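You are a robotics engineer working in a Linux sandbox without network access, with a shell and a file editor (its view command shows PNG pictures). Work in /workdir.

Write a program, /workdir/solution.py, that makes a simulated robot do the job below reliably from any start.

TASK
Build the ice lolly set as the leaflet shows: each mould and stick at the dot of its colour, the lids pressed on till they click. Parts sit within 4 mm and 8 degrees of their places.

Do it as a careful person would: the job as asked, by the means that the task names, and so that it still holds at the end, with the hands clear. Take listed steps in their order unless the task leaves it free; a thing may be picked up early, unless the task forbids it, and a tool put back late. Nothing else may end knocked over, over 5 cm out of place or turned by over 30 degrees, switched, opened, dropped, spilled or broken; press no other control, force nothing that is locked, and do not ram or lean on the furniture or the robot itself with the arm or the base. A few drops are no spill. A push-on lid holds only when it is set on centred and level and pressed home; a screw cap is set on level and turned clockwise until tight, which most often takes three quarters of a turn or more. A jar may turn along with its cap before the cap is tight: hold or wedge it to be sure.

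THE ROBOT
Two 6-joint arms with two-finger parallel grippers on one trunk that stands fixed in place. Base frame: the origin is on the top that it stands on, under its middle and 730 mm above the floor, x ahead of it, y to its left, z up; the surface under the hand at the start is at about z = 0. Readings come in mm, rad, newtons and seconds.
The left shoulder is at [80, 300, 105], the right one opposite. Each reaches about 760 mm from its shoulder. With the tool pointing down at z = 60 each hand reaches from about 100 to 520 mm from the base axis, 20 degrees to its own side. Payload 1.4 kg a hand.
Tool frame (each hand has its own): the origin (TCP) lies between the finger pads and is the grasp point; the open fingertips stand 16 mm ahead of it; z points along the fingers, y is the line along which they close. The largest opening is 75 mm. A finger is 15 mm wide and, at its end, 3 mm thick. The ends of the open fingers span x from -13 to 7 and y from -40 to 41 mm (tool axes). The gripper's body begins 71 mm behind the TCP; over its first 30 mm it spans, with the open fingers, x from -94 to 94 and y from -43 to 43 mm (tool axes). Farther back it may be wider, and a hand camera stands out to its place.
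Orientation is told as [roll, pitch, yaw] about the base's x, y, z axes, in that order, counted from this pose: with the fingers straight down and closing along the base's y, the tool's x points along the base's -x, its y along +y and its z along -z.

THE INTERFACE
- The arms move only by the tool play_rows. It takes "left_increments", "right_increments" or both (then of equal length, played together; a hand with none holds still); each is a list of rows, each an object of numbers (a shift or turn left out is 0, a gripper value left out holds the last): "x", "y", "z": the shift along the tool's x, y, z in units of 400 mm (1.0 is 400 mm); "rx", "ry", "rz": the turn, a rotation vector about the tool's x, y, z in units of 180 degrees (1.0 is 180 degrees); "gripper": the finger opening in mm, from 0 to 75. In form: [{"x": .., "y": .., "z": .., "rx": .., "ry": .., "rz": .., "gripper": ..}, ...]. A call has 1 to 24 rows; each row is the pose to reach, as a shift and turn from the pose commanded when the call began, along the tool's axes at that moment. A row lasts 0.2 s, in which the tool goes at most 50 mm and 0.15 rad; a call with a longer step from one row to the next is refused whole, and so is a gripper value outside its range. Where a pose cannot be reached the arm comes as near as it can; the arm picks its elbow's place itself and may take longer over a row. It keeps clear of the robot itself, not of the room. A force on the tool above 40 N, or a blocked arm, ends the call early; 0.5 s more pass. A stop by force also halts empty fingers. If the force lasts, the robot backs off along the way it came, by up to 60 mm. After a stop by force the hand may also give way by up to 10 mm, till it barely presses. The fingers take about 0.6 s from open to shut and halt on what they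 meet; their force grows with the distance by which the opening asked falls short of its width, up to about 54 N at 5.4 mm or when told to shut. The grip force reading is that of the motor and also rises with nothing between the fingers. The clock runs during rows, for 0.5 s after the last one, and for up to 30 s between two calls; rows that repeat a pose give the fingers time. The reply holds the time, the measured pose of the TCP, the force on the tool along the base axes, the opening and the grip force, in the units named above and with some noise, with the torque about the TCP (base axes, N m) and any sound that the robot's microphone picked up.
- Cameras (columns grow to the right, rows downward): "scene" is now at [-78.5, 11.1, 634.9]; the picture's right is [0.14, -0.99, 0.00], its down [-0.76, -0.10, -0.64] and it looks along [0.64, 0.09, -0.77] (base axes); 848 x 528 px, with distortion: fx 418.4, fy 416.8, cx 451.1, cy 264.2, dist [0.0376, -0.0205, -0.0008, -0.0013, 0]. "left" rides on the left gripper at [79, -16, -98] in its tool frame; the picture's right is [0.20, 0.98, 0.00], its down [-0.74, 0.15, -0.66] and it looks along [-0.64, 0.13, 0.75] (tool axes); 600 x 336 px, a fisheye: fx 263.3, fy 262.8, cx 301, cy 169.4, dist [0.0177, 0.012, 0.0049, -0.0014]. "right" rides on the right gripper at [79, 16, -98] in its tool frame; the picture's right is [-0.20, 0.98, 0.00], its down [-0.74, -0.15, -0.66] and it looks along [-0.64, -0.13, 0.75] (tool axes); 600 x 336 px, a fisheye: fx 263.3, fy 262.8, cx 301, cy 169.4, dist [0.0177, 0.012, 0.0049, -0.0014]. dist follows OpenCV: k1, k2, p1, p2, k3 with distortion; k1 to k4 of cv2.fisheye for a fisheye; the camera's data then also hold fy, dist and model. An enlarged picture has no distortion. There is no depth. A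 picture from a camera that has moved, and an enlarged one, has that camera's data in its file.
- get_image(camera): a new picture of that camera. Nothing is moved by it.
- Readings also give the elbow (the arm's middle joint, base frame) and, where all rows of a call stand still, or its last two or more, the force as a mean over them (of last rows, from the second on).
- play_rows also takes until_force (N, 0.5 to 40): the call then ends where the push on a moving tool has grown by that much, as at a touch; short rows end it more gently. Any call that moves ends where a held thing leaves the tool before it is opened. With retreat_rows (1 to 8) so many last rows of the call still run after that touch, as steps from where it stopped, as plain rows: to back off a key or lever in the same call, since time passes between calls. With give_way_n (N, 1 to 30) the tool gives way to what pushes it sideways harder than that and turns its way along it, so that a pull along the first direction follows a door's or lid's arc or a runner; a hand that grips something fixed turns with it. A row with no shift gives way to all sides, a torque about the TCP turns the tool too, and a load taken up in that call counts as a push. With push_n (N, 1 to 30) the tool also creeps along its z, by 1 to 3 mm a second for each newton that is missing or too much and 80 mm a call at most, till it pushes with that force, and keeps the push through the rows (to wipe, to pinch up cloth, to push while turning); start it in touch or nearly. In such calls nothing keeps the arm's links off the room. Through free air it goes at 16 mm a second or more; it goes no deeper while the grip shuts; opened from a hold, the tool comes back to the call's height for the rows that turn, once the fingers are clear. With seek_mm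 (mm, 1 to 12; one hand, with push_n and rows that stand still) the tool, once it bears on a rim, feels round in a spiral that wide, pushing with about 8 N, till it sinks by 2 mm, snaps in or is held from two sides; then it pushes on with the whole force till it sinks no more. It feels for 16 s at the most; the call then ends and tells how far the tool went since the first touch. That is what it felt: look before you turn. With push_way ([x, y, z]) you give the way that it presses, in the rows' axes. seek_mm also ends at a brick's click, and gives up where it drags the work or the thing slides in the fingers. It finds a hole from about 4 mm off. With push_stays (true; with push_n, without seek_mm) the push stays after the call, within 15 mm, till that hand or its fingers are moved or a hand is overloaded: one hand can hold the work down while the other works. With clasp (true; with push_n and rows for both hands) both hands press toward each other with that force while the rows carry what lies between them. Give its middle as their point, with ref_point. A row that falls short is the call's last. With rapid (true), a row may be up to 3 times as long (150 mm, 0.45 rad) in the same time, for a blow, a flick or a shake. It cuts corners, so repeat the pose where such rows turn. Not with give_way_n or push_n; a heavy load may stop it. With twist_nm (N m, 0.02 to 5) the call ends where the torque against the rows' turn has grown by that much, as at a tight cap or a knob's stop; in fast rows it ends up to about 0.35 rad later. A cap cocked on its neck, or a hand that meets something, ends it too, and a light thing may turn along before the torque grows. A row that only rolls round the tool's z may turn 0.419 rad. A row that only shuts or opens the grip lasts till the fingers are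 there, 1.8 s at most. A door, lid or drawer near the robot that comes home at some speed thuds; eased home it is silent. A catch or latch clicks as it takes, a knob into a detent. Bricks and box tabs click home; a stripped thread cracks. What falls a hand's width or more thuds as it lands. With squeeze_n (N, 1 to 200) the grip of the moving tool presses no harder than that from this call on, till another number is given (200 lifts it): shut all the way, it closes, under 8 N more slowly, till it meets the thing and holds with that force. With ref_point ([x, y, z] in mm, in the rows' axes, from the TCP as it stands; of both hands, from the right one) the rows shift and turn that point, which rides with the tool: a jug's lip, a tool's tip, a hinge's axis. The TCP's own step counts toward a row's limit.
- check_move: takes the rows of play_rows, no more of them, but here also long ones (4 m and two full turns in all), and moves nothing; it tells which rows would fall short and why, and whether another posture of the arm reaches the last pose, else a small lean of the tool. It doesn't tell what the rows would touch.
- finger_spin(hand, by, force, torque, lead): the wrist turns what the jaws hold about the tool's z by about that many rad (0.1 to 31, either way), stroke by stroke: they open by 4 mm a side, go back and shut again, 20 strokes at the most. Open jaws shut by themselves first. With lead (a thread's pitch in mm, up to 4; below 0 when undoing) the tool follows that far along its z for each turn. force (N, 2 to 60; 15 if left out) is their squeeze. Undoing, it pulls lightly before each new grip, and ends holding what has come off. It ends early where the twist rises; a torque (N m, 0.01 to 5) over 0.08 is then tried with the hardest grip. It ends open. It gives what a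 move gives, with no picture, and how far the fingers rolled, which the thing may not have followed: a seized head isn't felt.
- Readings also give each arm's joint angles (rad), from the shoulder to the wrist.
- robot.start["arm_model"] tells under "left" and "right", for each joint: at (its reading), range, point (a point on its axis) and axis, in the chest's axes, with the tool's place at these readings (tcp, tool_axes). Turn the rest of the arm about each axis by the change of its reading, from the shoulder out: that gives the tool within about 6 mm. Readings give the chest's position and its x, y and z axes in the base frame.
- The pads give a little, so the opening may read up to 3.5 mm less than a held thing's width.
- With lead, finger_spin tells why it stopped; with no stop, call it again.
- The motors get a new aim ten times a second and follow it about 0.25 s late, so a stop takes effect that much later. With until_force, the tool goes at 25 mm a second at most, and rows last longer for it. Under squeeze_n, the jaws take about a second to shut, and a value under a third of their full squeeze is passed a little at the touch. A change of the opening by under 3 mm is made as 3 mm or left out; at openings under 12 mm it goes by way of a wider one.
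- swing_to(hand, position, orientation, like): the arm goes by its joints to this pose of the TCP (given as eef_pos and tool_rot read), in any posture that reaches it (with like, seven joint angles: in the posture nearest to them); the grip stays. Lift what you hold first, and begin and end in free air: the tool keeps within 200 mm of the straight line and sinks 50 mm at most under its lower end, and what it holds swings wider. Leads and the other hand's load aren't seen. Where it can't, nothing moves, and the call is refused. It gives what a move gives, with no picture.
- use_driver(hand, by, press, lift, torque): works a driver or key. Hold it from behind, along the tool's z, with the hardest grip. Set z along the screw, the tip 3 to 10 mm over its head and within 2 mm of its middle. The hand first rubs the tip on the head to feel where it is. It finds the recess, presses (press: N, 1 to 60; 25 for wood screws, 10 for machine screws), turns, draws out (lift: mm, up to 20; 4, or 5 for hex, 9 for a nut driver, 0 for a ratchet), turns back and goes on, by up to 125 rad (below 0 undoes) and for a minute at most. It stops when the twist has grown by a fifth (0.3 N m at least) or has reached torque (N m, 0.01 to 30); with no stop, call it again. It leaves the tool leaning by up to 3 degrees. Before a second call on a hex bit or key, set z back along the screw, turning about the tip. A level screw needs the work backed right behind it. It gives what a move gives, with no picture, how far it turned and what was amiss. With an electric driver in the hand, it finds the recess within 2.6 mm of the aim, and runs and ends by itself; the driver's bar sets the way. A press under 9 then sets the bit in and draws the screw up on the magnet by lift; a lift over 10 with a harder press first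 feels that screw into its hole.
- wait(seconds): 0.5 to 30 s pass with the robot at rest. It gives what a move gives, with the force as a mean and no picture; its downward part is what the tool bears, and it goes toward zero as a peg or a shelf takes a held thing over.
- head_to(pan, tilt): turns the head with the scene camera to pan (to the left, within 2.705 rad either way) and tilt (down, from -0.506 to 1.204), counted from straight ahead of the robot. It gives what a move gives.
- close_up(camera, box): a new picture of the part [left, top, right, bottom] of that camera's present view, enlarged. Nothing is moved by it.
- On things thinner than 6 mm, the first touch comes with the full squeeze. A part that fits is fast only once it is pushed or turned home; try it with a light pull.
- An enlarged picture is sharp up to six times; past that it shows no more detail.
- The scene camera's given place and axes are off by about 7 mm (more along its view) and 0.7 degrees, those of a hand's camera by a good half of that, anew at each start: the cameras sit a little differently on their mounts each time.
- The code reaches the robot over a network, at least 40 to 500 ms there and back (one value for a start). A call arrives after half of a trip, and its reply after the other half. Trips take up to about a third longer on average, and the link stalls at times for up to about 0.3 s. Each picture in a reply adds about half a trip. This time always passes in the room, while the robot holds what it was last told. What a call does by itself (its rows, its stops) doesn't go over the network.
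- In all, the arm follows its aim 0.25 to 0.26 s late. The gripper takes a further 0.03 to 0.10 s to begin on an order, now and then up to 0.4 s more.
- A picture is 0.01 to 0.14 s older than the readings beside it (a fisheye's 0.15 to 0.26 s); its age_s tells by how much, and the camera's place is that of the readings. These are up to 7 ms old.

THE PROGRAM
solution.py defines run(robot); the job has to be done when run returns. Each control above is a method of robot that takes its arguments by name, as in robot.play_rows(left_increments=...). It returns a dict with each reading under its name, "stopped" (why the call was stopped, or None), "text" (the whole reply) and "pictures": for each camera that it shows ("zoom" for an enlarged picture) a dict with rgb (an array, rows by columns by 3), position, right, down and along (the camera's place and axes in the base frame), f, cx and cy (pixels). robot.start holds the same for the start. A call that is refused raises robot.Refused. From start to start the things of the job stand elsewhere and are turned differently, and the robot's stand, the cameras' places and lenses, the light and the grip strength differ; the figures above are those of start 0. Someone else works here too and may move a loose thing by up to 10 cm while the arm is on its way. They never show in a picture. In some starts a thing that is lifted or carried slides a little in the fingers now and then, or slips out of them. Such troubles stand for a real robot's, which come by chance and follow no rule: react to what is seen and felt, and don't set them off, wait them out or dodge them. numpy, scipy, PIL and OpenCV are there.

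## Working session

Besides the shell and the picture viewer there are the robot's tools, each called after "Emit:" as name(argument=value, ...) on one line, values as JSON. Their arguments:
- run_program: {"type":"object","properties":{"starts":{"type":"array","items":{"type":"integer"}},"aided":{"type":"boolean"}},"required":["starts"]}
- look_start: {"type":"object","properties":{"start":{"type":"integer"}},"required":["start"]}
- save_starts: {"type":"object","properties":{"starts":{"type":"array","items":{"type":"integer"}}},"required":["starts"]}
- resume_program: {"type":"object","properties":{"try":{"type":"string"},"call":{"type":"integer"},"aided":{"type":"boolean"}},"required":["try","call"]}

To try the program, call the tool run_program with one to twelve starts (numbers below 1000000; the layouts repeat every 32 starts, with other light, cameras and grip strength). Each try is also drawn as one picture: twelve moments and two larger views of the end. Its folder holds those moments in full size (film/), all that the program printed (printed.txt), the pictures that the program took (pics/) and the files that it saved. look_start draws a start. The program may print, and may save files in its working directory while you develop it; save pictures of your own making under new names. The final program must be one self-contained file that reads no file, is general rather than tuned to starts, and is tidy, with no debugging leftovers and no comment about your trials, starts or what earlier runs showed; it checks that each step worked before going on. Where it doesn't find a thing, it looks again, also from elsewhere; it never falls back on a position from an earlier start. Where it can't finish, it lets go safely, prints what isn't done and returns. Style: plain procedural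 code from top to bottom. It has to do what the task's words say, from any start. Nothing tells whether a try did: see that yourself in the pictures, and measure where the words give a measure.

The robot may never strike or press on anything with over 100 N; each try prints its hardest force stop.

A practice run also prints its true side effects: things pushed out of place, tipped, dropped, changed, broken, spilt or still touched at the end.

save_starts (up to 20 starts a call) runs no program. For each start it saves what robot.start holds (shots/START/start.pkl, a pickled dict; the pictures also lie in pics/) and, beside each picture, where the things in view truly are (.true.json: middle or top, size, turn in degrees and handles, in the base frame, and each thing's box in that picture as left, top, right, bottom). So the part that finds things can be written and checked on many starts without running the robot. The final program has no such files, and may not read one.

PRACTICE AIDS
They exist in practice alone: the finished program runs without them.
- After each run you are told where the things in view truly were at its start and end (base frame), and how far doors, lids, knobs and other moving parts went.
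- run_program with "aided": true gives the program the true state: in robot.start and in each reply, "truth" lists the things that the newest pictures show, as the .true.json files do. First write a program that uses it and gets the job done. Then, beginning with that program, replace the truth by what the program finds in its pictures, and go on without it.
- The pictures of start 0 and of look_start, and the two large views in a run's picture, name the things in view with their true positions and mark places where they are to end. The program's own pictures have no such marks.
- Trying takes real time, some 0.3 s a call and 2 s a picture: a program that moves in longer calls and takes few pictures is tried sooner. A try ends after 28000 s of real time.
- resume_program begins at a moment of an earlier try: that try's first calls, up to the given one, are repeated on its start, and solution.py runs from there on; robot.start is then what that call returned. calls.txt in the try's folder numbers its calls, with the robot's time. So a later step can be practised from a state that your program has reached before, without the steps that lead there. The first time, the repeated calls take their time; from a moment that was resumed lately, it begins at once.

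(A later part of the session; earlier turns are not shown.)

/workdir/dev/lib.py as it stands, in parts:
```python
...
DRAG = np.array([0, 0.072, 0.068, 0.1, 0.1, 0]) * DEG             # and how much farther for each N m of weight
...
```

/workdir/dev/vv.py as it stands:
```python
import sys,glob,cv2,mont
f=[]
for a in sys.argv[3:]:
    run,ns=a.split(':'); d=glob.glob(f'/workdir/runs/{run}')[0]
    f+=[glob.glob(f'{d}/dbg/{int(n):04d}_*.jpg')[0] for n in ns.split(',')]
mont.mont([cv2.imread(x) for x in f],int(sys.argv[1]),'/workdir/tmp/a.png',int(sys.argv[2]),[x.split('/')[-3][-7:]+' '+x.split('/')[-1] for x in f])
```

View /workdir/runs/052_start137/film.png

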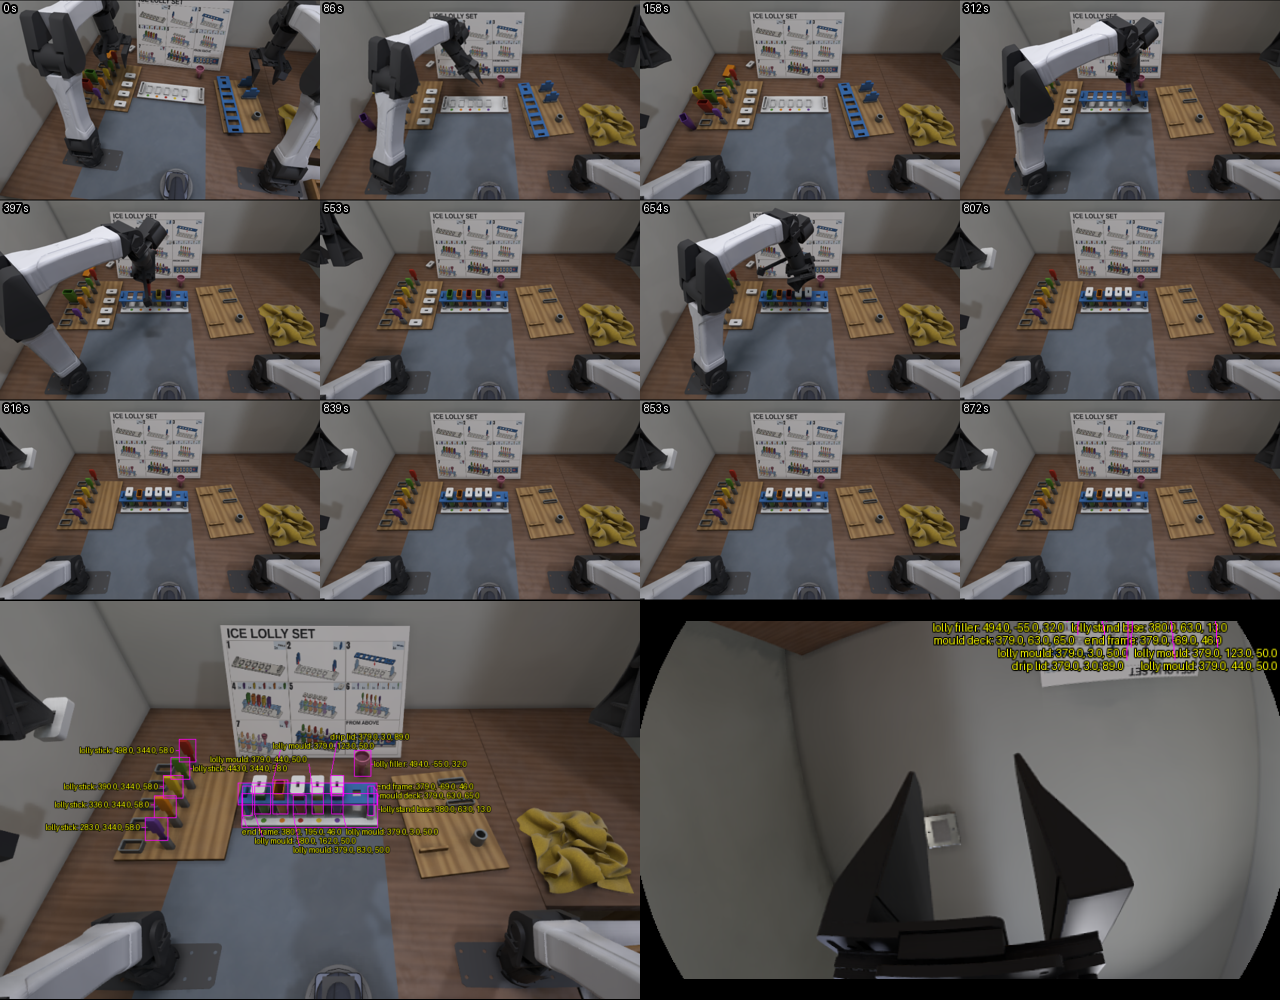

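```bash
cd /workdir; sed -n 337,356p runs/052_start137/log.txt | cut -c1-230; cat src/p7*.py; ls runs/052_start137/dbg | tail -4
```

```text
[547 752s 727r]     route left 34 gaps 34 28 28 [ 0.  -0.6  1.2  1.4  0.   0. ]
[588 759s 738r] PLAN DRAG white lid [651.5 323.8   7.5] yaw 66.4 tilt 0.0 m 0.99/214 left 8.443547839797851 [-74.7  62.7] [ 58.7 -30.4 -75. ]
[588 759s 738r]     route left 59 gaps 28 1 1 [ 0.1  0.9  0.8  0.8 -0.4 -0.6]
[590 782s 740r]     settle (3, 2) x 1 z 68.8 left [0.5 1.9 1.5] 0.3deg F [4.7 1.3 1.7]
[592 782s 742r]   look come_to hand [ 1.3 -0.4  2.7 -0.  -0.3  0. ] | [-0.  -0.  -0.1  0.   0.1 -0.1] | lid 0.98/372
[594 786s 743r]     settle (1.5, 3) x 2 z 55.8 left [-0.2  0.6 -2.7] 0.1deg F [-6.3 -1.3 -1. ]
[595 788s 743r]     settle (1.2, 3) x 1 z 36.8 left [-0.5  0.6 -1.5] 0.3deg F [0.4 0.  2.5]
[598 792s 745r]     press 3 moved [-3.  -0.2 -3.9] high None clicks 4
[603 800s 750r]   look leave hand [-0.  -0.8  1.1 -0.  -0.  -0. ] | [-0.2  0.2 -0.  -0.  -0.  -0. ] | lid 0.00/277
[603 800s 750r] FORGET leave white lid [576.6 386.7   7.5] yaw 66.3 tilt 0.0 m 0.00/277
[604 800s 751r]     route left 52 gaps 19 19 28 [ 0.  -0.6  1.2  1.4  0.   0. ]
[607 807s 755r]   stand [ 0.  -0.   0.   0.   0.  -0.1] 0.25
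[611 807s 763r] survey ('scene',) missing [('white', ['lid'])]
[612 807s 765r] PRINT Trying again: no lid can be taken hold of
[616 816s 768r]   stand [-0. -0.  0.  0.  0.  0.] 0.25
[620 816s 777r] survey ('scene',) missing [('white', ['lid'])]
[623 824s 784r] survey ('scene',) missing [('white', ['lid'])]
[630 830s 801r] survey ('scene',) missing []
[630 830s 801r]     white lid [-287.2 -394.2   18.1] yaw 84.3 tilt 138.4 m 0.70/174
[633 838s 808r] PRINT Trying again: no lid can be taken hold of
# ---------------------------------------------------------------- planning

STANDOFF, SPARE = 45, 12      # how far off the fingers wait, and how much wider than a part they open
# A grip: the tool's pose in the part's axes and the width that it holds; the same as the fingers come to the part.
GRIP = [("tool", float, (4, 4)), ("width", float), ("coming", float, (4, 4)), ("opening", float), ("cost", float)]


def seated(job, kind, x=None):
    return [item for item in job.parts if item.kind == kind and item.seat is not None and x in (None, item.seat)]


def hosts_of(job, kind, x):
    return seated(job, KINDS[kind].host, x if kind in ("lid", "stick") else None)


def drawn_pose(job, kind, x):
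    """Where the leaflet shows a part of this kind, x along the base."""
    return job.base.T @ pose((x, 0, KINDS[kind].level))


def seat_pose(job, kind, x):
    """As drawn, but over the mouth of what takes the part, which has some play of its own."""
    shifts = []
    for host in hosts_of(job, kind, x):
        mouth = Z * host.shape.half[2] * (1 if host.kind == "deck" else 2)
        shifts.append(carry(host.T, mouth) - carry(drawn_pose(job, host.kind, host.seat), mouth))
    return pose(np.mean(shifts or [np.zeros(3)], 0) * (1, 1, 0)) @ drawn_pose(job, kind, x)


def grips_of(job, kind, count=2000, skew=0.0):
    """Ways to hold a part, drawn by lot. Where the fingers come askew, it turns into line as they shut."""
    grips, holds = np.recarray(count, GRIP), KINDS[kind].holds
    rank = job.random.integers(len(holds), size=count)
    places, lines, grips.width = (np.array(column, float)[rank] for column in zip(*holds))
    y = lines * job.random.choice((-1, 1), (count, 1))
    z = unit(np.cross(y, np.where(np.abs(y[:, 2:]) < 0.9, Z, X)))
    frames = np.tile(UPRIGHT, (count, 1, 1))
    frames[:, :3] = np.stack([np.cross(y, z), y, z, places], 2)
    pitch, short = job.random.uniform((-np.pi, 2), (np.pi, 13), (count, 2)).T
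    roll, yaw = job.random.uniform(-skew, skew, (2, count)) * job.random.integers(2, size=(2, count))
    tools, askew = spin(Y, pitch) @ slide(X, 2) @ slide(Z, -short), np.hypot(roll, yaw)
    grips.tool, grips.coming = frames @ tools, frames @ spin(Z, yaw) @ spin(X, roll) @ tools
    grips.opening = np.minimum(grips.width / np.cos(askew) + 20 * np.tan(askew) + SPARE, 75)
    grips.cost = 0.6 * rank / len(holds) + 0.02 * short + 0.15 * np.maximum(short - 10, 0) + (askew / (13 * DEG)) ** 2
    if kind == "stick":     # held by its flat faces, it has no give and binds easily
        grips.cost += 3 * (grips.width < 11)
    if kind == "lid":       # held by its long sides, it tips easily
        grips.cost += 0.8 * (grips.width < 40)
    return grips


def gap_cost(gaps):
    return np.where(gaps > 0.5, 2 * np.exp(-np.maximum(gaps, 0) / 5), np.inf)


def above(arm, T, height, straight=0):
    """The tool this far over T. Higher than straight, it leans outward as far as the wrist needs."""
    T = raised(T, height)
    for _ in range(4 if height > straight else 0):
        q = link_angles(arm, T) - arm.zero
        lean = 0.7 * np.clip(q[..., 3] - JOINT_HIGH[3] + 0.1, 0, 0.1)
        T[..., :3, :3] = (spin(Z, q[..., 0]) @ spin(Y, -lean) @ spin(Z, -q[..., 0]) @ T)[..., :3, :3]
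    return T


def awkwardness(arm, tools, openings, depth, things, item=None, margin=0):
    """For each pose, how tight it is for the joints and among things to come down to it, the last depth mm straight."""
    costs = np.full(len(tools), np.inf)
    things = things + [thing("upper arm", T=link_poses(PARKED, hand)[1]) for hand in SIDE if hand != arm.hand]
    reached = np.flatnonzero((joint_room(link_angles(arm, tools) - arm.zero) > 0.04) & (tools[:, 2, 2] < 0))
    for some in np.array_split(reached, len(reached) // 400 + 1):
        ways = link_angles(arm, np.stack([above(arm, tools[some], height, depth)
                                          for height in sorted({0, 14, 30, STANDOFF, depth})], 1))
        room, stretch = room_at(ways - arm.zero).min(1), np.maximum(1.1 - ways[..., 2].min(1), 0)
        costs[some] = np.where(room > 0.04 + 0.01 * margin, 0.08 / np.maximum(room, 0.04), np.inf)
        costs[some] += 0.3 * ways[:, 0, 4] ** 2 + 5 * stretch ** 2
        for heights in (slice(1), slice(1, None)):
            ways, some = ways[np.isfinite(costs[some])], some[np.isfinite(costs[some])]
            balls = arm_balls(arm, ways[:, heights], openings[some, None])
            gaps = clearance(balls, things, 25).min(1)
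            if item is not None:
                gaps = np.minimum(gaps, 4 * clearance(balls, [item], 9).min(1) - 2)
            costs[some] += gap_cost(gaps - margin) / balls.shape[1]
    return costs


def lift_for(job, item):
    """How far the item has to go straight up to be free."""
    others = [other for other in everything(job) if other is not item and other.kind != "leaflet"]
    free = [height for height in (8, 18, 42) if clearance(balls_of(thing(item.kind, T=raised(item.T, height))), others) > 2]
    return min(free, default=KINDS[item.kind].depth + 12)


def best_few(costs, count):
    order = np.argsort(costs)[:count]
    return order[np.isfinite(costs[order])]


def picks_for(job, arm, item, grips):
    """Those of the grips with which the arm can pick the item up, the easiest first."""
    tools, stretch = item.T @ grips.coming, norm(middle_of(item)[:2] - (60, 300 * SIDE[arm.hand])) / 560
    grips.cost += awkwardness(arm, tools, grips.opening, lift_for(job, item), obstacles(job, item), item)
    grips.cost += stretch ** 4 + 0.5 * (1 + tools[:, 2, 2]) + job.random.uniform(0, 0.5, len(grips)) * job.failures
    return grips[best_few(grips.cost, 1000)]


def seat_costs(job, arm, item, x, grips, margin=1.5):
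    """For each grip, the cost of seating the part with it, and the pose of the part that is best for that."""
    goals = seat_pose(job, item.kind, x) @ KINDS[item.kind].same
    costs = np.array([awkwardness(arm, goal @ grips.tool, grips.width + 9, KINDS[item.kind].depth + 20,
                                  obstacles(job, item), thing(item.kind, T=goal), margin) for goal in goals])
    # With the fingers too steep or too flat, the wrist gives way under a push.
    tilts = np.arccos(np.clip(-(goals[:, None] @ grips.tool)[..., 2, 2], -1, 1))
    costs += (6 if item.kind == "lid" else 1) * (tilts - 15 * DEG) ** 2
    return costs.min(0), goals[costs.argmin(0)]


def meeting(job, item, giver, taker, given, taken):
    """The cost and the part's pose for passing it in mid air from one grip to another."""
    count = 3000
    poses = (spin(Z, job.random.uniform(-np.pi, np.pi, count)) @ spin(Y, np.arccos(job.random.uniform(-1, 1, count)))
             @ spin(Z, job.random.uniform(-np.pi, np.pi, count)))
    poses[:, :3, 3] = job.random.uniform((280, -60, 190), (420, 60, 300), (count, 3)) - poses[:, :3, :3] @ item.shape.middle
    ways = [link_angles(arm, poses[:, None] @ grip.tool @ slide(Z, [0, -STANDOFF]))
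            for arm, grip in ((giver, given), (taker, taken))]
    room = np.minimum(room_at(ways[0]), room_at(ways[1])).min(1)
    costs = np.where(room > 0.1, 0.15 / np.maximum(room, 0.1) + poses[:, 2, 3] / 400, np.inf)
    for k in np.argsort(costs)[:10]:
        if np.isfinite(costs[k]):
            balls = [arm_balls(arm, way[k], 60) for arm, way in zip((giver, taker), ways)]
            apart = [clearance(one[0], arm_parts(arm, arm.fix @ link_poses(way[k, 0], arm.hand), 60)[3:])
                     for one, arm, way in zip(balls, (taker, giver), ways[::-1])]
            if min(apart + [clearance(one, obstacles(job, item)).min() for one in balls]) > 30:
                return costs[k], poses[k]
    return np.inf, None


def plan_passing(job, item, x, giver, firsts):
    """Plans for passing the item from one of these grips to the other hand, which seats it."""
    taker, seconds, pairs = other_arm(job, giver), grips_of(job, item.kind), []
    seconds.cost += seat_costs(job, taker, item, x, seconds)[0]
    seconds = seconds[best_few(seconds.cost, 100)]
    balls = [balls_of(part) for part in hand_parts(taker, seconds.tool, seconds.opening)]
    for first in firsts:
        hand = hand_parts(giver, first.tool, first.width + SPARE)
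        gaps = np.minimum(clearance(np.concatenate(balls, -2), hand), clearance(balls[2], hand) - 15)
        costs = first.cost + seconds.cost + 2 * gap_cost((gaps - 3) / 2)
        pairs += [(costs[k], first, seconds[k]) for k in best_few(costs, 2)]
    plans = []
    for cost, first, second in sorted(pairs, key=lambda pair: pair[0])[:40]:
        more, T = meeting(job, item, giver, taker, first, second)
        if T is not None:
            plans.append(Record(cost=cost + more, item=item, x=x, arm=giver, grip=first, meeting=T, second=second))
        if len(plans) == 4:
            break
    return plans


def cheapest(plans):
    return min(plans, key=lambda plan: plan.cost, default=Record(cost=np.inf))


def plan_for(job, item, x, thorough):
    """The cheapest way to bring the item to its seat: by one hand or, if thorough, also by both or by way of the table."""
    plans = []
    for count, skew in [(2000, 0), (40000, 24 * DEG)][:1 + thorough]:
        for arm in job.arms.values():
            picks = picks_for(job, arm, item, grips_of(job, item.kind, count, skew * (not in_holder(item))))
            costs = picks.cost + seat_costs(job, arm, item, x, picks)[0]
            options = [(costs[k], picks[k], x) for k in best_few(costs, 1)]
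            if thorough and len(picks):
                options.append((picks[0].cost + 6.5 + 3 * item.shifts, picks[0], None))
                plans += plan_passing(job, item, x, arm, picks[:100])
            plans += [Record(cost=cost, item=item, x=goal, arm=arm, grip=grip, meeting=None) for cost, grip, goal in options]
        if cheapest(plans).cost < 6:
            break
    return cheapest(plans)


def empty_holders(job):
    """The poses in which a stick would stand in the holders that are free."""
    poses = [tray.T @ slide(X, HOLDER_PITCH * k) for tray in stick_trays(job) for k in range(-2, 3)]
    return [T for T in poses if not any(in_holder(item) and gap_between(item.T, T)[0] < 20 for item in job.parts)]


def plan_by_holder(job, item, x, arm, grips):
    """The cheapest plan for standing a stick in an empty holder, where a new grip can take it on to its seat."""
    lying, plans = item.T, []
    for T in empty_holders(job) if item.kind == "stick" else ():
        item.T = T
        onward = min(plan_for(job, item, x, False).cost, 7) + item.shifts
        for goal in T @ KINDS["stick"].same:
            costs = grips.cost + awkwardness(arm, goal @ grips.tool, grips.width + 9, HOLDER + 20, obstacles(job, item), item)
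            plans += [Record(cost=costs[k] / 2 + onward, item=item, x=None, arm=arm, grip=grips[k], meeting=None, holder=goal)
                      for k in best_few(costs, 1)]
    item.T = lying
    return cheapest(plans)


def plan_dragging(job, item, count=10000):
    """Plans for drawing the item over the table, under the shut fingers, to where it is easy to pick up."""
    yaw, tilt, swing, way, far = job.random.uniform((-np.pi, -0.9, -0.6, -np.pi, 30), (np.pi, 0.9, 0.6, np.pi, 120), (count, 5)).T
    tools = spin(Z, yaw) @ spin(Y, tilt) @ spin(X, swing) @ FINGERS_DOWN
    tips = placed(tools, np.c_[square(16, 10, 6, (2, 0)), np.zeros(4)])[..., :3]
    tools[:, :3, 3] = np.r_[middle_of(item)[:2], corners_of(item)[:, 2].max()] - tips[np.arange(count), tips[..., 2].argmin(1)]
    shifts = np.array([spin(Z, way) @ slide(X, share * far) @ spin(Z, -way) for share in (0, 0.25, 0.5, 0.75, 1)])
    things, lying, plans = obstacles(job, item), item.T, []
    free = clearance(placed(raised(shifts @ lying, 4), item.shape.balls), things)
    for arm in job.arms.values():
        costs, ends = np.where(free[1:].min(0) > min(free[0, 0], 2), -far / 100, np.inf), shifts[-1] @ lying
        for shift in shifts[::2]:
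            some = np.isfinite(costs)
            costs[some] += awkwardness(arm, shift[some] @ tools[some], np.zeros(some.sum()), 8, things) / 3
        for k in [k for k in best_few(costs, 40) if allowed(job, arm, raised(tools[k], -15))][:10]:
            item.T = ends[k]
            after = min(picks_for(job, one, item, grips_of(job, item.kind)).cost.min(initial=8) for one in job.arms.values())
            plans.append(Record(cost=7 + (costs[k] + after) / 2, item=item, arm=arm, touch=inv(lying) @ tools[k],
                                shift=shifts[-1, k]))
        item.T = lying
    return plans


def choose(job, seats):
    """The plan for the first of the seats that is easy to fill, else for the easiest."""
    wanted = [(item, x) for kind, colour, x in seats for item in loose_parts(job) if (item.kind, item.colour) == (kind, colour)]
    plans = []
    for thorough in (False, True):
        for item, x in wanted:
            plans.append(plan_for(job, item, x, thorough))
            if in_holder(item) and plans[-1].cost > 4:
                plans += [plan_by_holder(job, item, x, arm, picks_for(job, arm, item, grips_of(job, "stick", 6000)))
                          for arm in job.arms.values()]
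            if cheapest(plans).cost < (7 if thorough else 4):
                return cheapest(plans)
    if wanted and cheapest(plans).cost > 10:
        park_both(job)
        plans += plan_dragging(job, wanted[job.failures % len(wanted)][0])
    if cheapest(plans).cost == np.inf:
        raise Stuck(f"no {seats[0][0]} can be taken hold of")
    return cheapest(plans)


0529_aim.jpg
0545_place.jpg
0592_come_to.jpg
0603_leave.jpg
```

```bash
cd /workdir; cat src/p2*.py; grep -c "PLAN DRAG" runs/04[3-9]_*/log.txt runs/052_*/log.txt | grep -v ":0"
```

```text
# ---------------------------------------------------------------- shapes

def oblong(z, width, length, radius=0.0, at=(0, 0), steps=3):
    """A level ring of points: a rectangle with rounded corners."""
    points = []
    for k, (sx, sy) in enumerate([(1, 1), (-1, 1), (-1, -1), (1, -1)]):
        for a in (k + np.arange(steps + 1) / max(steps, 1)) * np.pi / 2:
            points.append([at[0] + sx * (width / 2 - radius) + radius * np.cos(a),
                           at[1] + sy * (length / 2 - radius) + radius * np.sin(a), z])
    return np.array(points)


def square(z, width, length, at=(0, 0)):
    return oblong(z, width, length, 0, at, 0)


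def circle(z, diameter, at=(0, 0), count=24):
    a = np.arange(count) * 2 * np.pi / count
    return np.stack([at[0] + diameter / 2 * np.cos(a), at[1] + diameter / 2 * np.sin(a), np.full(count, z)], 1)


def loft(rings, first=-Z, last=Z, caps=(True, True)):
    """A skin over rings, as edges (both ends, normals to the left and right) and triangles.

    first and last are the normals of the faces that adjoin the first and the last ring.
    """
    here = np.array(rings, float)
    onward = np.roll(here, -1, 1)
    count = here.shape[1]
    sides = unit(np.cross(onward[1:] - here[:-1], here[1:] - onward[:-1]))
    normals = np.concatenate([np.tile(first, (1, count, 1)), sides, np.tile(last, (1, count, 1))])
    edges = [np.stack([here, onward, normals[1:], normals[:-1]], 2),
             np.stack([here[:-1], here[1:], np.roll(sides, 1, 1), sides], 2)]
    faces = [np.stack([here[:-1], onward[:-1], onward[1:]], 2), np.stack([here[:-1], onward[1:], here[1:]], 2)]
    for capped, ring in zip(caps, (here[0][::-1], here[-1])):
        if capped:
            faces.append(np.stack([np.tile(ring[0], (count - 2, 1)), ring[1:-1], ring[2:]], 1))
    return np.concatenate([e.reshape(-1, 4, 3) for e in edges]), np.concatenate([f.reshape(-1, 3, 3) for f in faces])


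def boss(rings):
    """A hollow wall that stands on a level face."""
    return loft(rings, first=Z, caps=(False, False))


def block(low, high, width, length, x=0, y=0):
    return loft([square(low, width, length, (x, y)), square(high, width, length, (x, y))])


def filling(box):
    """A block that hides what lies behind it, but has no edges to look for."""
    edges, faces = block(*box)
    return edges[:0], faces


def balls_in(middle, half):
    """Balls (x, y, z, radius) that fill a box."""
    radius = half.min()
    counts = np.ceil(2 * (half - radius) / max(1.6 * radius, 9)).astype(int) + 1
    grid = np.meshgrid(*[np.linspace(radius - h, h - radius, min(n, 24)) for h, n in zip(half, counts)])
    return np.c_[np.stack(grid, -1).reshape(-1, 3) + middle, np.full(grid[0].size, max(radius, 1.3 * radius - 3.6))]


def shape(boxes, solids=None, trims=()):
    """Boxes (low, high, width, length, x, y) to keep clear of, and the skins that pictures show.

    The solids make the silhouette; the trims add detail to them.
    """
    solids = solids or [filling(box) for box in boxes]
    boxes = np.array([(tuple(box) + (0, 0))[:6] for box in boxes], float)
    middles, halves = np.c_[boxes[:, 4:], boxes[:, :2].mean(1)], np.c_[boxes[:, 2:4], boxes[:, 1] - boxes[:, 0]] / 2
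    edges, faces = (np.concatenate(column) for column in zip(*solids, *trims))
    lumps = [np.unique(skin[1].reshape(-1, 3), axis=0) for skin in solids]
    low, high = (middles - halves).min(0), (middles + halves).max(0)
    return Record(edges=edges, faces=faces, lumps=lumps, corners=np.concatenate(lumps), middle=(low + high) / 2,
                  half=(high - low) / 2, radius=norm(high - low) / 2, box_middles=middles, box_halves=halves,
                  balls=np.concatenate([balls_in(*box) for box in zip(middles, halves)]))


SEATS = [-100, -60, -20, 20, 60]     # along the base: the five moulds' rims, with the dots before them
SOCKETS = [-132, 132]
FILLER_SEAT = 102
DOT_ROW, PLATE, SHOULDER = -33, 12, 50
TRAY, RAILS, HOLDER, HOLDER_PITCH = 9, 21, 35, 54


def base_shape():
    arc = np.linspace(0.05, np.pi / 2, 4)
    edge = [(2.8 * (1 - np.cos(a)), 2.8 * np.sin(a)) for a in arc]
    edge += [(PLATE - z, r) for z, r in edge[::-1]]
    rim = [(PLATE, 25.7, 42.1, 3.6), (18, 25.7, 42.1, 3.6), (18, 23.5, 39.8, 2), (16, 19.6, 36, 0.5),
           (PLATE, 19.6, 36, 0.5)]
    socket = [(PLATE, 16.7, 64.7, 4.5), (26, 16.7, 64.7, 4.5), (26, 11.5, 59.5, 1.5), (24.5, 8.55, 56.55, 0.3),
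              (PLATE, 8.55, 56.55, 0.3)]
    return shape([(0, PLATE, 296, 90), (PLATE, 18, 186, 42, -20, 0)] + [(PLATE, 26, 17, 65, x, 0) for x in SOCKETS],
                 [loft([oblong(z, 290.4 + 2 * r, 84.4 + 2 * r, r) for z, r in edge])],
                 [boss([oblong(*ring, (x, 0), 2) for ring in profile])
                  for profile, places in ((rim, SEATS), (socket, SOCKETS)) for x in places])


def deck_shape():
    holes = sorted([(x, 23.4, 41.5) for x in SEATS] + [(x, 9.5, 25.4) for x in SOCKETS] + [(FILLER_SEAT, 17.2, 17.2)])
    ends = [-143] + [x + side * width / 2 for x, width, _ in holes for side in (-1, 1)] + [143]
    boxes = [(0, 6, b - a, 56, (a + b) / 2, 0) for a, b in zip(ends[::2], ends[1::2])]
    boxes += [(0, 6, width, 28 - length / 2, x, side * (14 + length / 4))
              for x, width, length in holes for side in (-1, 1)]
    walls = [loft([square(z, width, length, (x, 0)) for z in (6, 0)], Z, -Z, (False, False))
             for x, width, length in holes]
    return shape(boxes, trims=walls + [loft([square(z, 286, 56) for z in (0, 6)], caps=(False, False))])


def rounded(*rings):
    return loft([oblong(*ring) for ring in rings])


def turned(*rings):
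    return loft([circle(*ring) for ring in rings])


SHAPES = {
    "base": base_shape(),
    "deck": deck_shape(),
    "frame": shape([(0, SHOULDER, 8, 56), (SHOULDER, 68, 8, 24)],
                   [block(0, SHOULDER, 8, 56),
                    loft([square(SHOULDER, 8, 24), square(65, 8, 24), square(68, 4.2, 20.2)], Z, caps=(False, True))]),
    "mould": shape([(0, 20, 19, 36), (20, 75, 22, 40)],
                   [rounded((0, 16, 33, 4), (44, 22, 40, 4.7), (75, 22, 40, 4.7), (75, 17.5, 35.5, 2.8),
                            (40, 17.5, 35.5, 2.8))]),
    "lid": shape([(0, 6, 17, 35), (6, 15, 28, 48)],
                 [rounded((6, 28, 48, 5), (15, 28, 48, 5), (15, 8, 16, 0.3), (13, 4.6, 12.6, 0.2), (6.5, 4.6, 12.6, 0.2)),
                  rounded((5.5, 4.6, 12.6, 0.2), (0, 4.6, 12.6, 0.2), (0, 15, 33, 2), (2, 17, 35, 2.5), (6, 17, 35, 2.5))]),
    "stick": shape([(0, 60, 4, 12), (60, 98, 10, 24)],
                   [rounded((0, 2, 6, 0.9), (5, 3.9, 12, 1.1), (60, 3.9, 12, 1.1)),
                    rounded((60, 10, 22, 3), (67, 10, 24, 3), (90, 10, 24, 3), (98, 8, 18, 3))]),
    "filler": shape([(0, 34, 16, 16), (34, 46, 28, 28), (46, 64, 38, 24), (46, 64, 24, 38)],
                    [turned((0, 12.4), (12, 16), (34, 16)),
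                     turned((34, 24), (52, 38), (64, 38), (64, 34), (52, 34), (38, 20))]),
    "dot": shape([(0, 0.1, 12, 12)], [loft([circle(0, 12, count=12)])]),
    # The tray of the sticks and moulds, from the middle stick's foot, and that of the deck, from the deck's.
    "stick tray": shape([(-TRAY, 0, 270, 220, 0, -5)]
                        + [(0, HOLDER, 11.5, 19.5, HOLDER_PITCH * k, 0) for k in range(-2, 3)]
                        + [(0, 12, 27, 44, HOLDER_PITCH * k, 74) for k in range(-2, 3)],
                        [rounded(*[(z, *size, (HOLDER_PITCH * k, y), 2) for z in (0, height)]) for k in range(-2, 3)
                         for size, y, height in (((11, 19, 3), 0, 35.5), ((27, 44, 4), 74, 12))]),
    "deck tray": shape([(-21, -12, 270, 180, 0, -50), (-12, 0, 10, 66, -76, 0), (-12, 0, 10, 66, 76, 0),
                        (-12, -2, 14.5, 64, 30, -96), (-12, -2, 14.5, 64, 95, -96), (-12, 15, 27, 27, -66, -97)]),
    "leaflet": shape([(0, 303, 80, 424, 40, 0)], [block(0, 300, 2, 420, 1, 0)]),
    "wall": shape([(0, 1500, 200, 3000, 100, 0)]),
    "table": shape([(-100, 0, 3000, 3000)]),
    "trunk": shape([(0, 30, 110, 110), (0, 800, 70, 70, -20, 0), (0, 150, 100, 100, 60, 300), (0, 150, 100, 100, 60, -300)]),
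}


def thing(kind, colour=None, T=None):
    return Record(kind=kind, colour=colour, shape=SHAPES[kind], T=T, sunk=-1, seat=None, shifts=0, match=0, seen=0, support=0)


def middle_of(item):
    return carry(item.T, item.shape.middle)


def corners_of(item):
    return carry(item.T, item.shape.corners)


# For each kind of part, in the leaflet's order: the ways it can rest and which of them are steady, the
# turns that leave it looking the same, the level of its foot in the stand, how deep it goes into its
# seat and into a holder, the kind that it is set into, and where it can be held (place, line of the
# fingers, width), the best first.
UPRIGHT, HALF_TURN, UPSIDE_DOWN = np.eye(4), spin(Z, np.pi), spin(Y, np.pi)
ON_FACE, ON_EDGE = spin(Y, np.pi / 2), spin(X, np.pi / 2)
KINDS = {
    "frame": Record(rests=[UPRIGHT, ON_FACE, ON_EDGE], steady=[0, 1], same=[UPRIGHT, HALF_TURN],
                    level=PLATE, depth=14, sunk=10, host=None,
                    holds=[((0, 0, 58), Y, 24), ((0, 0, 57), X, 8), ((0, 0, 42), Y, 56), ((0, 0, 42), X, 8),
                           ((0, 0, 14), Y, 56), ((0, 0, 14), X, 8)]),
    "deck": Record(rests=[UPRIGHT, ON_EDGE], steady=[0], same=[UPRIGHT, pose((0, 0, 6), X * np.pi)],
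                   level=PLATE + SHOULDER, depth=18, sunk=-1, host="frame",
                   holds=[((0, 0, 3), X, 16.6), ((0, 0, 3), Y, 56), ((-50, 0, 3), Y, 56), ((50, 0, 3), Y, 56)]),
    "mould": Record(rests=[UPRIGHT, spin(Y, 87 * DEG), spin(X, 86 * DEG), UPSIDE_DOWN], steady=[0, 1, 2, 3],
                    same=[UPRIGHT, HALF_TURN], level=PLATE, depth=56, sunk=12, host="deck",
                    holds=[((0, 0, z), line, min(width, foot + z / 7)) for z in (68, 57, 46, 35, 24, 13)
                           for line, width, foot in ((Y, 40, 33), (X, 22, 16))]),
    "lid": Record(rests=[UPRIGHT, UPSIDE_DOWN, ON_FACE], steady=[0, 1], same=[UPRIGHT, HALF_TURN],
                  level=81, depth=6, sunk=-1, host="mould",
                  holds=[((0, 0, 10.5), Y, 48), ((0, 0, 10.5), X, 28), ((0, 0, 7.5), Z, 15)]),
    "stick": Record(rests=[UPRIGHT, spin(Y, 87.5 * DEG), spin(X, 85 * DEG)], steady=[1], same=[UPRIGHT, HALF_TURN],
                    level=36, depth=60, sunk=38, host="lid",
                    holds=[((0, 0, 81), Y, 24), ((0, 0, 81), X, 10), ((0, 0, 42), Y, 12), ((0, 0, 42), X, 4)]),
    "filler": Record(rests=[UPRIGHT, spin(Y, 77 * DEG), UPSIDE_DOWN], steady=[1, 2],
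                     same=list(spin(Z, np.arange(18) * 20 * DEG)), level=34, depth=34, sunk=-1, host="deck",
                     holds=[((0, 0, z), spin(Z, a)[:3, 0], width) for z, width in ((58, 38), (23, 16))
                            for a in np.arange(6) * 30 * DEG]),
}


runs/044_start80/log.txt:1
runs/048_start91/log.txt:8
runs/048_start93/log.txt:1
runs/048_start94/log.txt:1
runs/049_start97/log.txt:2
runs/052_start129/log.txt:1
runs/052_start137/log.txt:1
```

```bash
cd /workdir; python3 dev/vv.py 1 1600 052_start137:592,603; for r in 048_start91 048_start93 048_start94 049_start97 052_start129; do echo $r; grep -A12 "PLAN DRAG" runs/$r/log.txt | grep "PLAN DRAG\|press\|leave\|PRINT" | cut -c1-200; done
```

```text
048_start91
[396 388s 428r] PLAN DRAG purple mould [266.3 479.2  38.9] yaw -30.9 tilt 13.8 m 0.80/263 left 6.77666800642415 [-53.4 -98.9] [ 22.4  32.4 -91.9]
[406 404s 435r]     press 3 moved [ 0.1 -0.5  0.4] high None clicks 0
[412 413s 442r]   look leave hand [ 0.8  2.   0.8  0.   0.  -0. ] | [ 2.   0.6  0.  -0.3  0.2 -1.2] | mould 0.03/416
[412 413s 442r] FORGET leave purple mould [214.9 380.3  39. ] yaw -32.7 tilt 14.0 m 0.03/416
[460 416s 460r] PLAN DRAG purple mould [224.1 447.1  10.6] yaw -129.4 tilt 87.0 m 0.96/266 left 7.78134379882635 [116.1  13.7] [ -9.4  51.1 -85.4]
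[469 434s 466r]     press 3 moved [-0.5 -0.1  0.2] high None clicks 0
[475 444s 473r]   look leave hand [ 0.8 -0.2 -0.3  0.   0.   0.1] | [ 1.2  1.6  0.   0.2 -0.3 -0.2] | mould 0.04/358
[475 444s 473r] FORGET leave purple mould [341.8 462.6  10.7] yaw -130.0 tilt 87.3 m 0.04/358
[523 449s 492r] PLAN DRAG purple mould [233.2 445.4  10.6] yaw -129.9 tilt 87.0 m 0.96/261 left 7.734760124141564 [111.7  18.5] [ 10.6  41.8 -90.2]
[532 465s 498r]     press 3 moved [ 0.2 -0.3  0.1] high None clicks 0
[538 475s 505r]   look leave hand [-0.4  0.3  0.2  0.  -0.   0. ] | [-0.  -1.2 -0.  -0.4  0.5 -1.2] | mould 0.03/479
[538 475s 505r] FORGET leave purple mould [345.2 463.2  10.6] yaw -131.2 tilt 86.4 m 0.03/479
[586 478s 523r] PLAN DRAG purple mould [245.5 447.5  10.6] yaw -130.5 tilt 87.0 m 0.98/261 left 7.937339421458453 [94.8 13.3] [  4.   56.6 -82.4]
[597 497s 530r]     press 3 moved [-0.1 -0.2 -0.5] high None clicks 0
[602 504s 536r]   look leave hand [-1.1 -0.4 -0.1  0.   0.  -0. ] | [ 1.  -0.4 -0.   0.2 -0.1  0.7] | mould 0.02/486
[602 504s 536r] FORGET leave purple mould [341.5 460.8  10.6] yaw -129.9 tilt 87.2 m 0.02/486
[650 508s 555r] PLAN DRAG purple mould [258.9 451.2  10.6] yaw -136.0 tilt 87.0 m 0.94/261 left 7.855212700248117 [98.6 14.4] [ 29.3  26.5 -91.9]
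[659 525s 561r]     press 3 moved [-1.9 -0.9 -2. ] high None clicks 0
[665 534s 567r]   look leave hand [-0.8  1.1  0.6  0.1 -0.   0. ] | [ 0.3  1.   0.  -0.2  0.3  0.5] | mould 0.03/485
[665 534s 567r] FORGET leave purple mould [358.2 466.9  10.6] yaw -135.6 tilt 86.6 m 0.03/485
[713 538s 585r] PLAN DRAG purple mould [267.8 452.4  10.6] yaw -137.0 tilt 87.0 m 0.94/261 left 7.70340484367319 [109.7   6. ] [ -1.2  43.6 -90. ]
[722 555s 592r]     press 3 moved [ 0.1 -0.7 -0.1] high None clicks 0
[728 564s 598r]   look leave hand [0.7 2.9 1.  0.  0.  0. ] | [ 0.4 -0.9  0.  -0.6  0.3 -0.3] | mould 0.02/461
[728 564s 598r] FORGET leave purple mould [378.  457.7  10.7] yaw -137.4 tilt 86.3 m 0.02/461
[776 568s 618r] PLAN DRAG purple mould [279.7 453.6  10.6] yaw -141.4 tilt 87.0 m 0.89/261 left 7.872310632847876 [119.8   3. ] [-21.   40.8 -88.9]
[785 584s 626r]     press 3 moved [-0.2  0.1  0.3] high None clicks 0
[791 594s 632r]   look leave hand [ 0.1 -0.3 -0.2  0.   0.   0.1] | [ 1.1  1.2  0.  -0.3  0.1 -0.3] | mould 0.00/296
[791 594s 632r] FORGET leave purple mould [400.9 457.8  10.7] yaw -141.8 tilt 86.7 m 0.00/296
[839 598s 652r] PLAN DRAG purple mould [291.9 452.8  10.6] yaw -144.3 tilt 87.0 m 0.88/258 left 7.580932592356767 [115.8   3.2] [ 32.8  23.6 -91.5]
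[848 614s 658r]     press 3 moved [-1.4 -1.5 -1.4] high None clicks 0
[854 624s 665r]   look leave hand [-0.8 -0.3  0.1  0.   0.1  0. ] | [-0.1  0.1  0.   0.6 -0.2  0.3] | mould 0.01/469
[854 624s 665r] FORGET leave purple mould [407.7 456.1  10.7] yaw -144.2 tilt 87.6 m 0.01/469
048_start93
[674 764s 803r] PLAN DRAG white lid [640.2 268.5   7.5] yaw 83.4 tilt 0.0 m 0.96/201 left 8.313052591261844 [-76.7  74.1] [ 49.8  16.6 -85.1]
[686 788s 811r]     press 3 moved [ 0.3  0.3 -0.6] high None clicks 4
[692 797s 817r]   look leave hand [ 1.6 -0.2  1.4  0.1 -0.1 -0.2] | [-0.3  0.2  0.  -0.  -0.  -0. ] | lid 0.00/300
[692 797s 817r] FORGET leave white lid [563.1 342.8   7.5] yaw 83.1 tilt 0.0 m 0.00/300
048_start94
[582 593s 651r] PLAN DRAG white lid [620.7 268.4   7.5] yaw 38.8 tilt 0.0 m 0.97/255 left 8.137650079139528 [-42.1  74.4] [ 47.3 -26.2 -84.1]
[592 610s 658r]     press 3 moved [ 0.   0.1 -0.3] high None clicks 4
[597 618s 664r]   look leave hand [ 0.3 -0.3 -0.1  0.  -0.  -0.1] | [ 2.6 -8.6  0.1 -0.5 -0.3  9.3] | lid 0.90/376
049_start97
[579 575s 620r] PLAN DRAG white lid [169.3 306.5   7.5] yaw -218.7 tilt 0.0 m 0.84/203 right 7.734412470354613 [ -41.2 -111.3] [ -5.2  75.2 -65.7]
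[593 596s 631r]     press 3 moved [ 0.2  0.7 -0.7] high None clicks 3
[599 606s 638r]   look leave hand [ 3.1  2.7  0.5 -0.2 -0.1  0. ] | [4.  3.8 0.4 0.9 1.  1.6] | lid 0.61/322
[747 714s 790r] PLAN DRAG white lid [643.4 295.8   7.5] yaw 54.9 tilt 0.0 m 0.96/151 left 8.039164457976725 [-53.8  83.3] [ 50.6 -14.4 -85. ]
[748 722s 792r] PRINT Trying again: the left arm was stopped: out of reach
[750 724s 796r] PRINT Trying again: the left arm has no free way
[751 728s 801r] PRINT Trying again: the left arm has no free way
[752 732s 805r] PRINT Trying again: the left arm has no free way
[753 736s 810r] PRINT Trying again: the left arm has no free way
[754 740s 815r] PRINT Trying again: the left arm has no free way
[755 744s 818r] PRINT Trying again: the left arm has no free way
[756 748s 824r] PRINT Giving up: the left arm has no free way
[757 752s 828r] PRINT The hands are not yet clear: the left arm has no free way
[758 756s 832r] PRINT The hands are not yet clear: the left arm has no free way
052_start129
[573 873s 785r] PLAN DRAG white lid [168.  305.7   7.5] yaw -218.7 tilt 0.0 m 0.84/205 right 8.12300834944166 [-16.4 -79.9] [ -4.4  70.3 -71. ]
[588 912s 798r]     press 3 moved [ 0.5 -2.5 -0.6] high None clicks 4
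[593 920s 806r]   look leave hand [-0.4  0.6  0.2 -0.1 -0.   0. ] | [1.7 2.4 0.2 0.4 0.4 9.4] | lid 0.98/339
```

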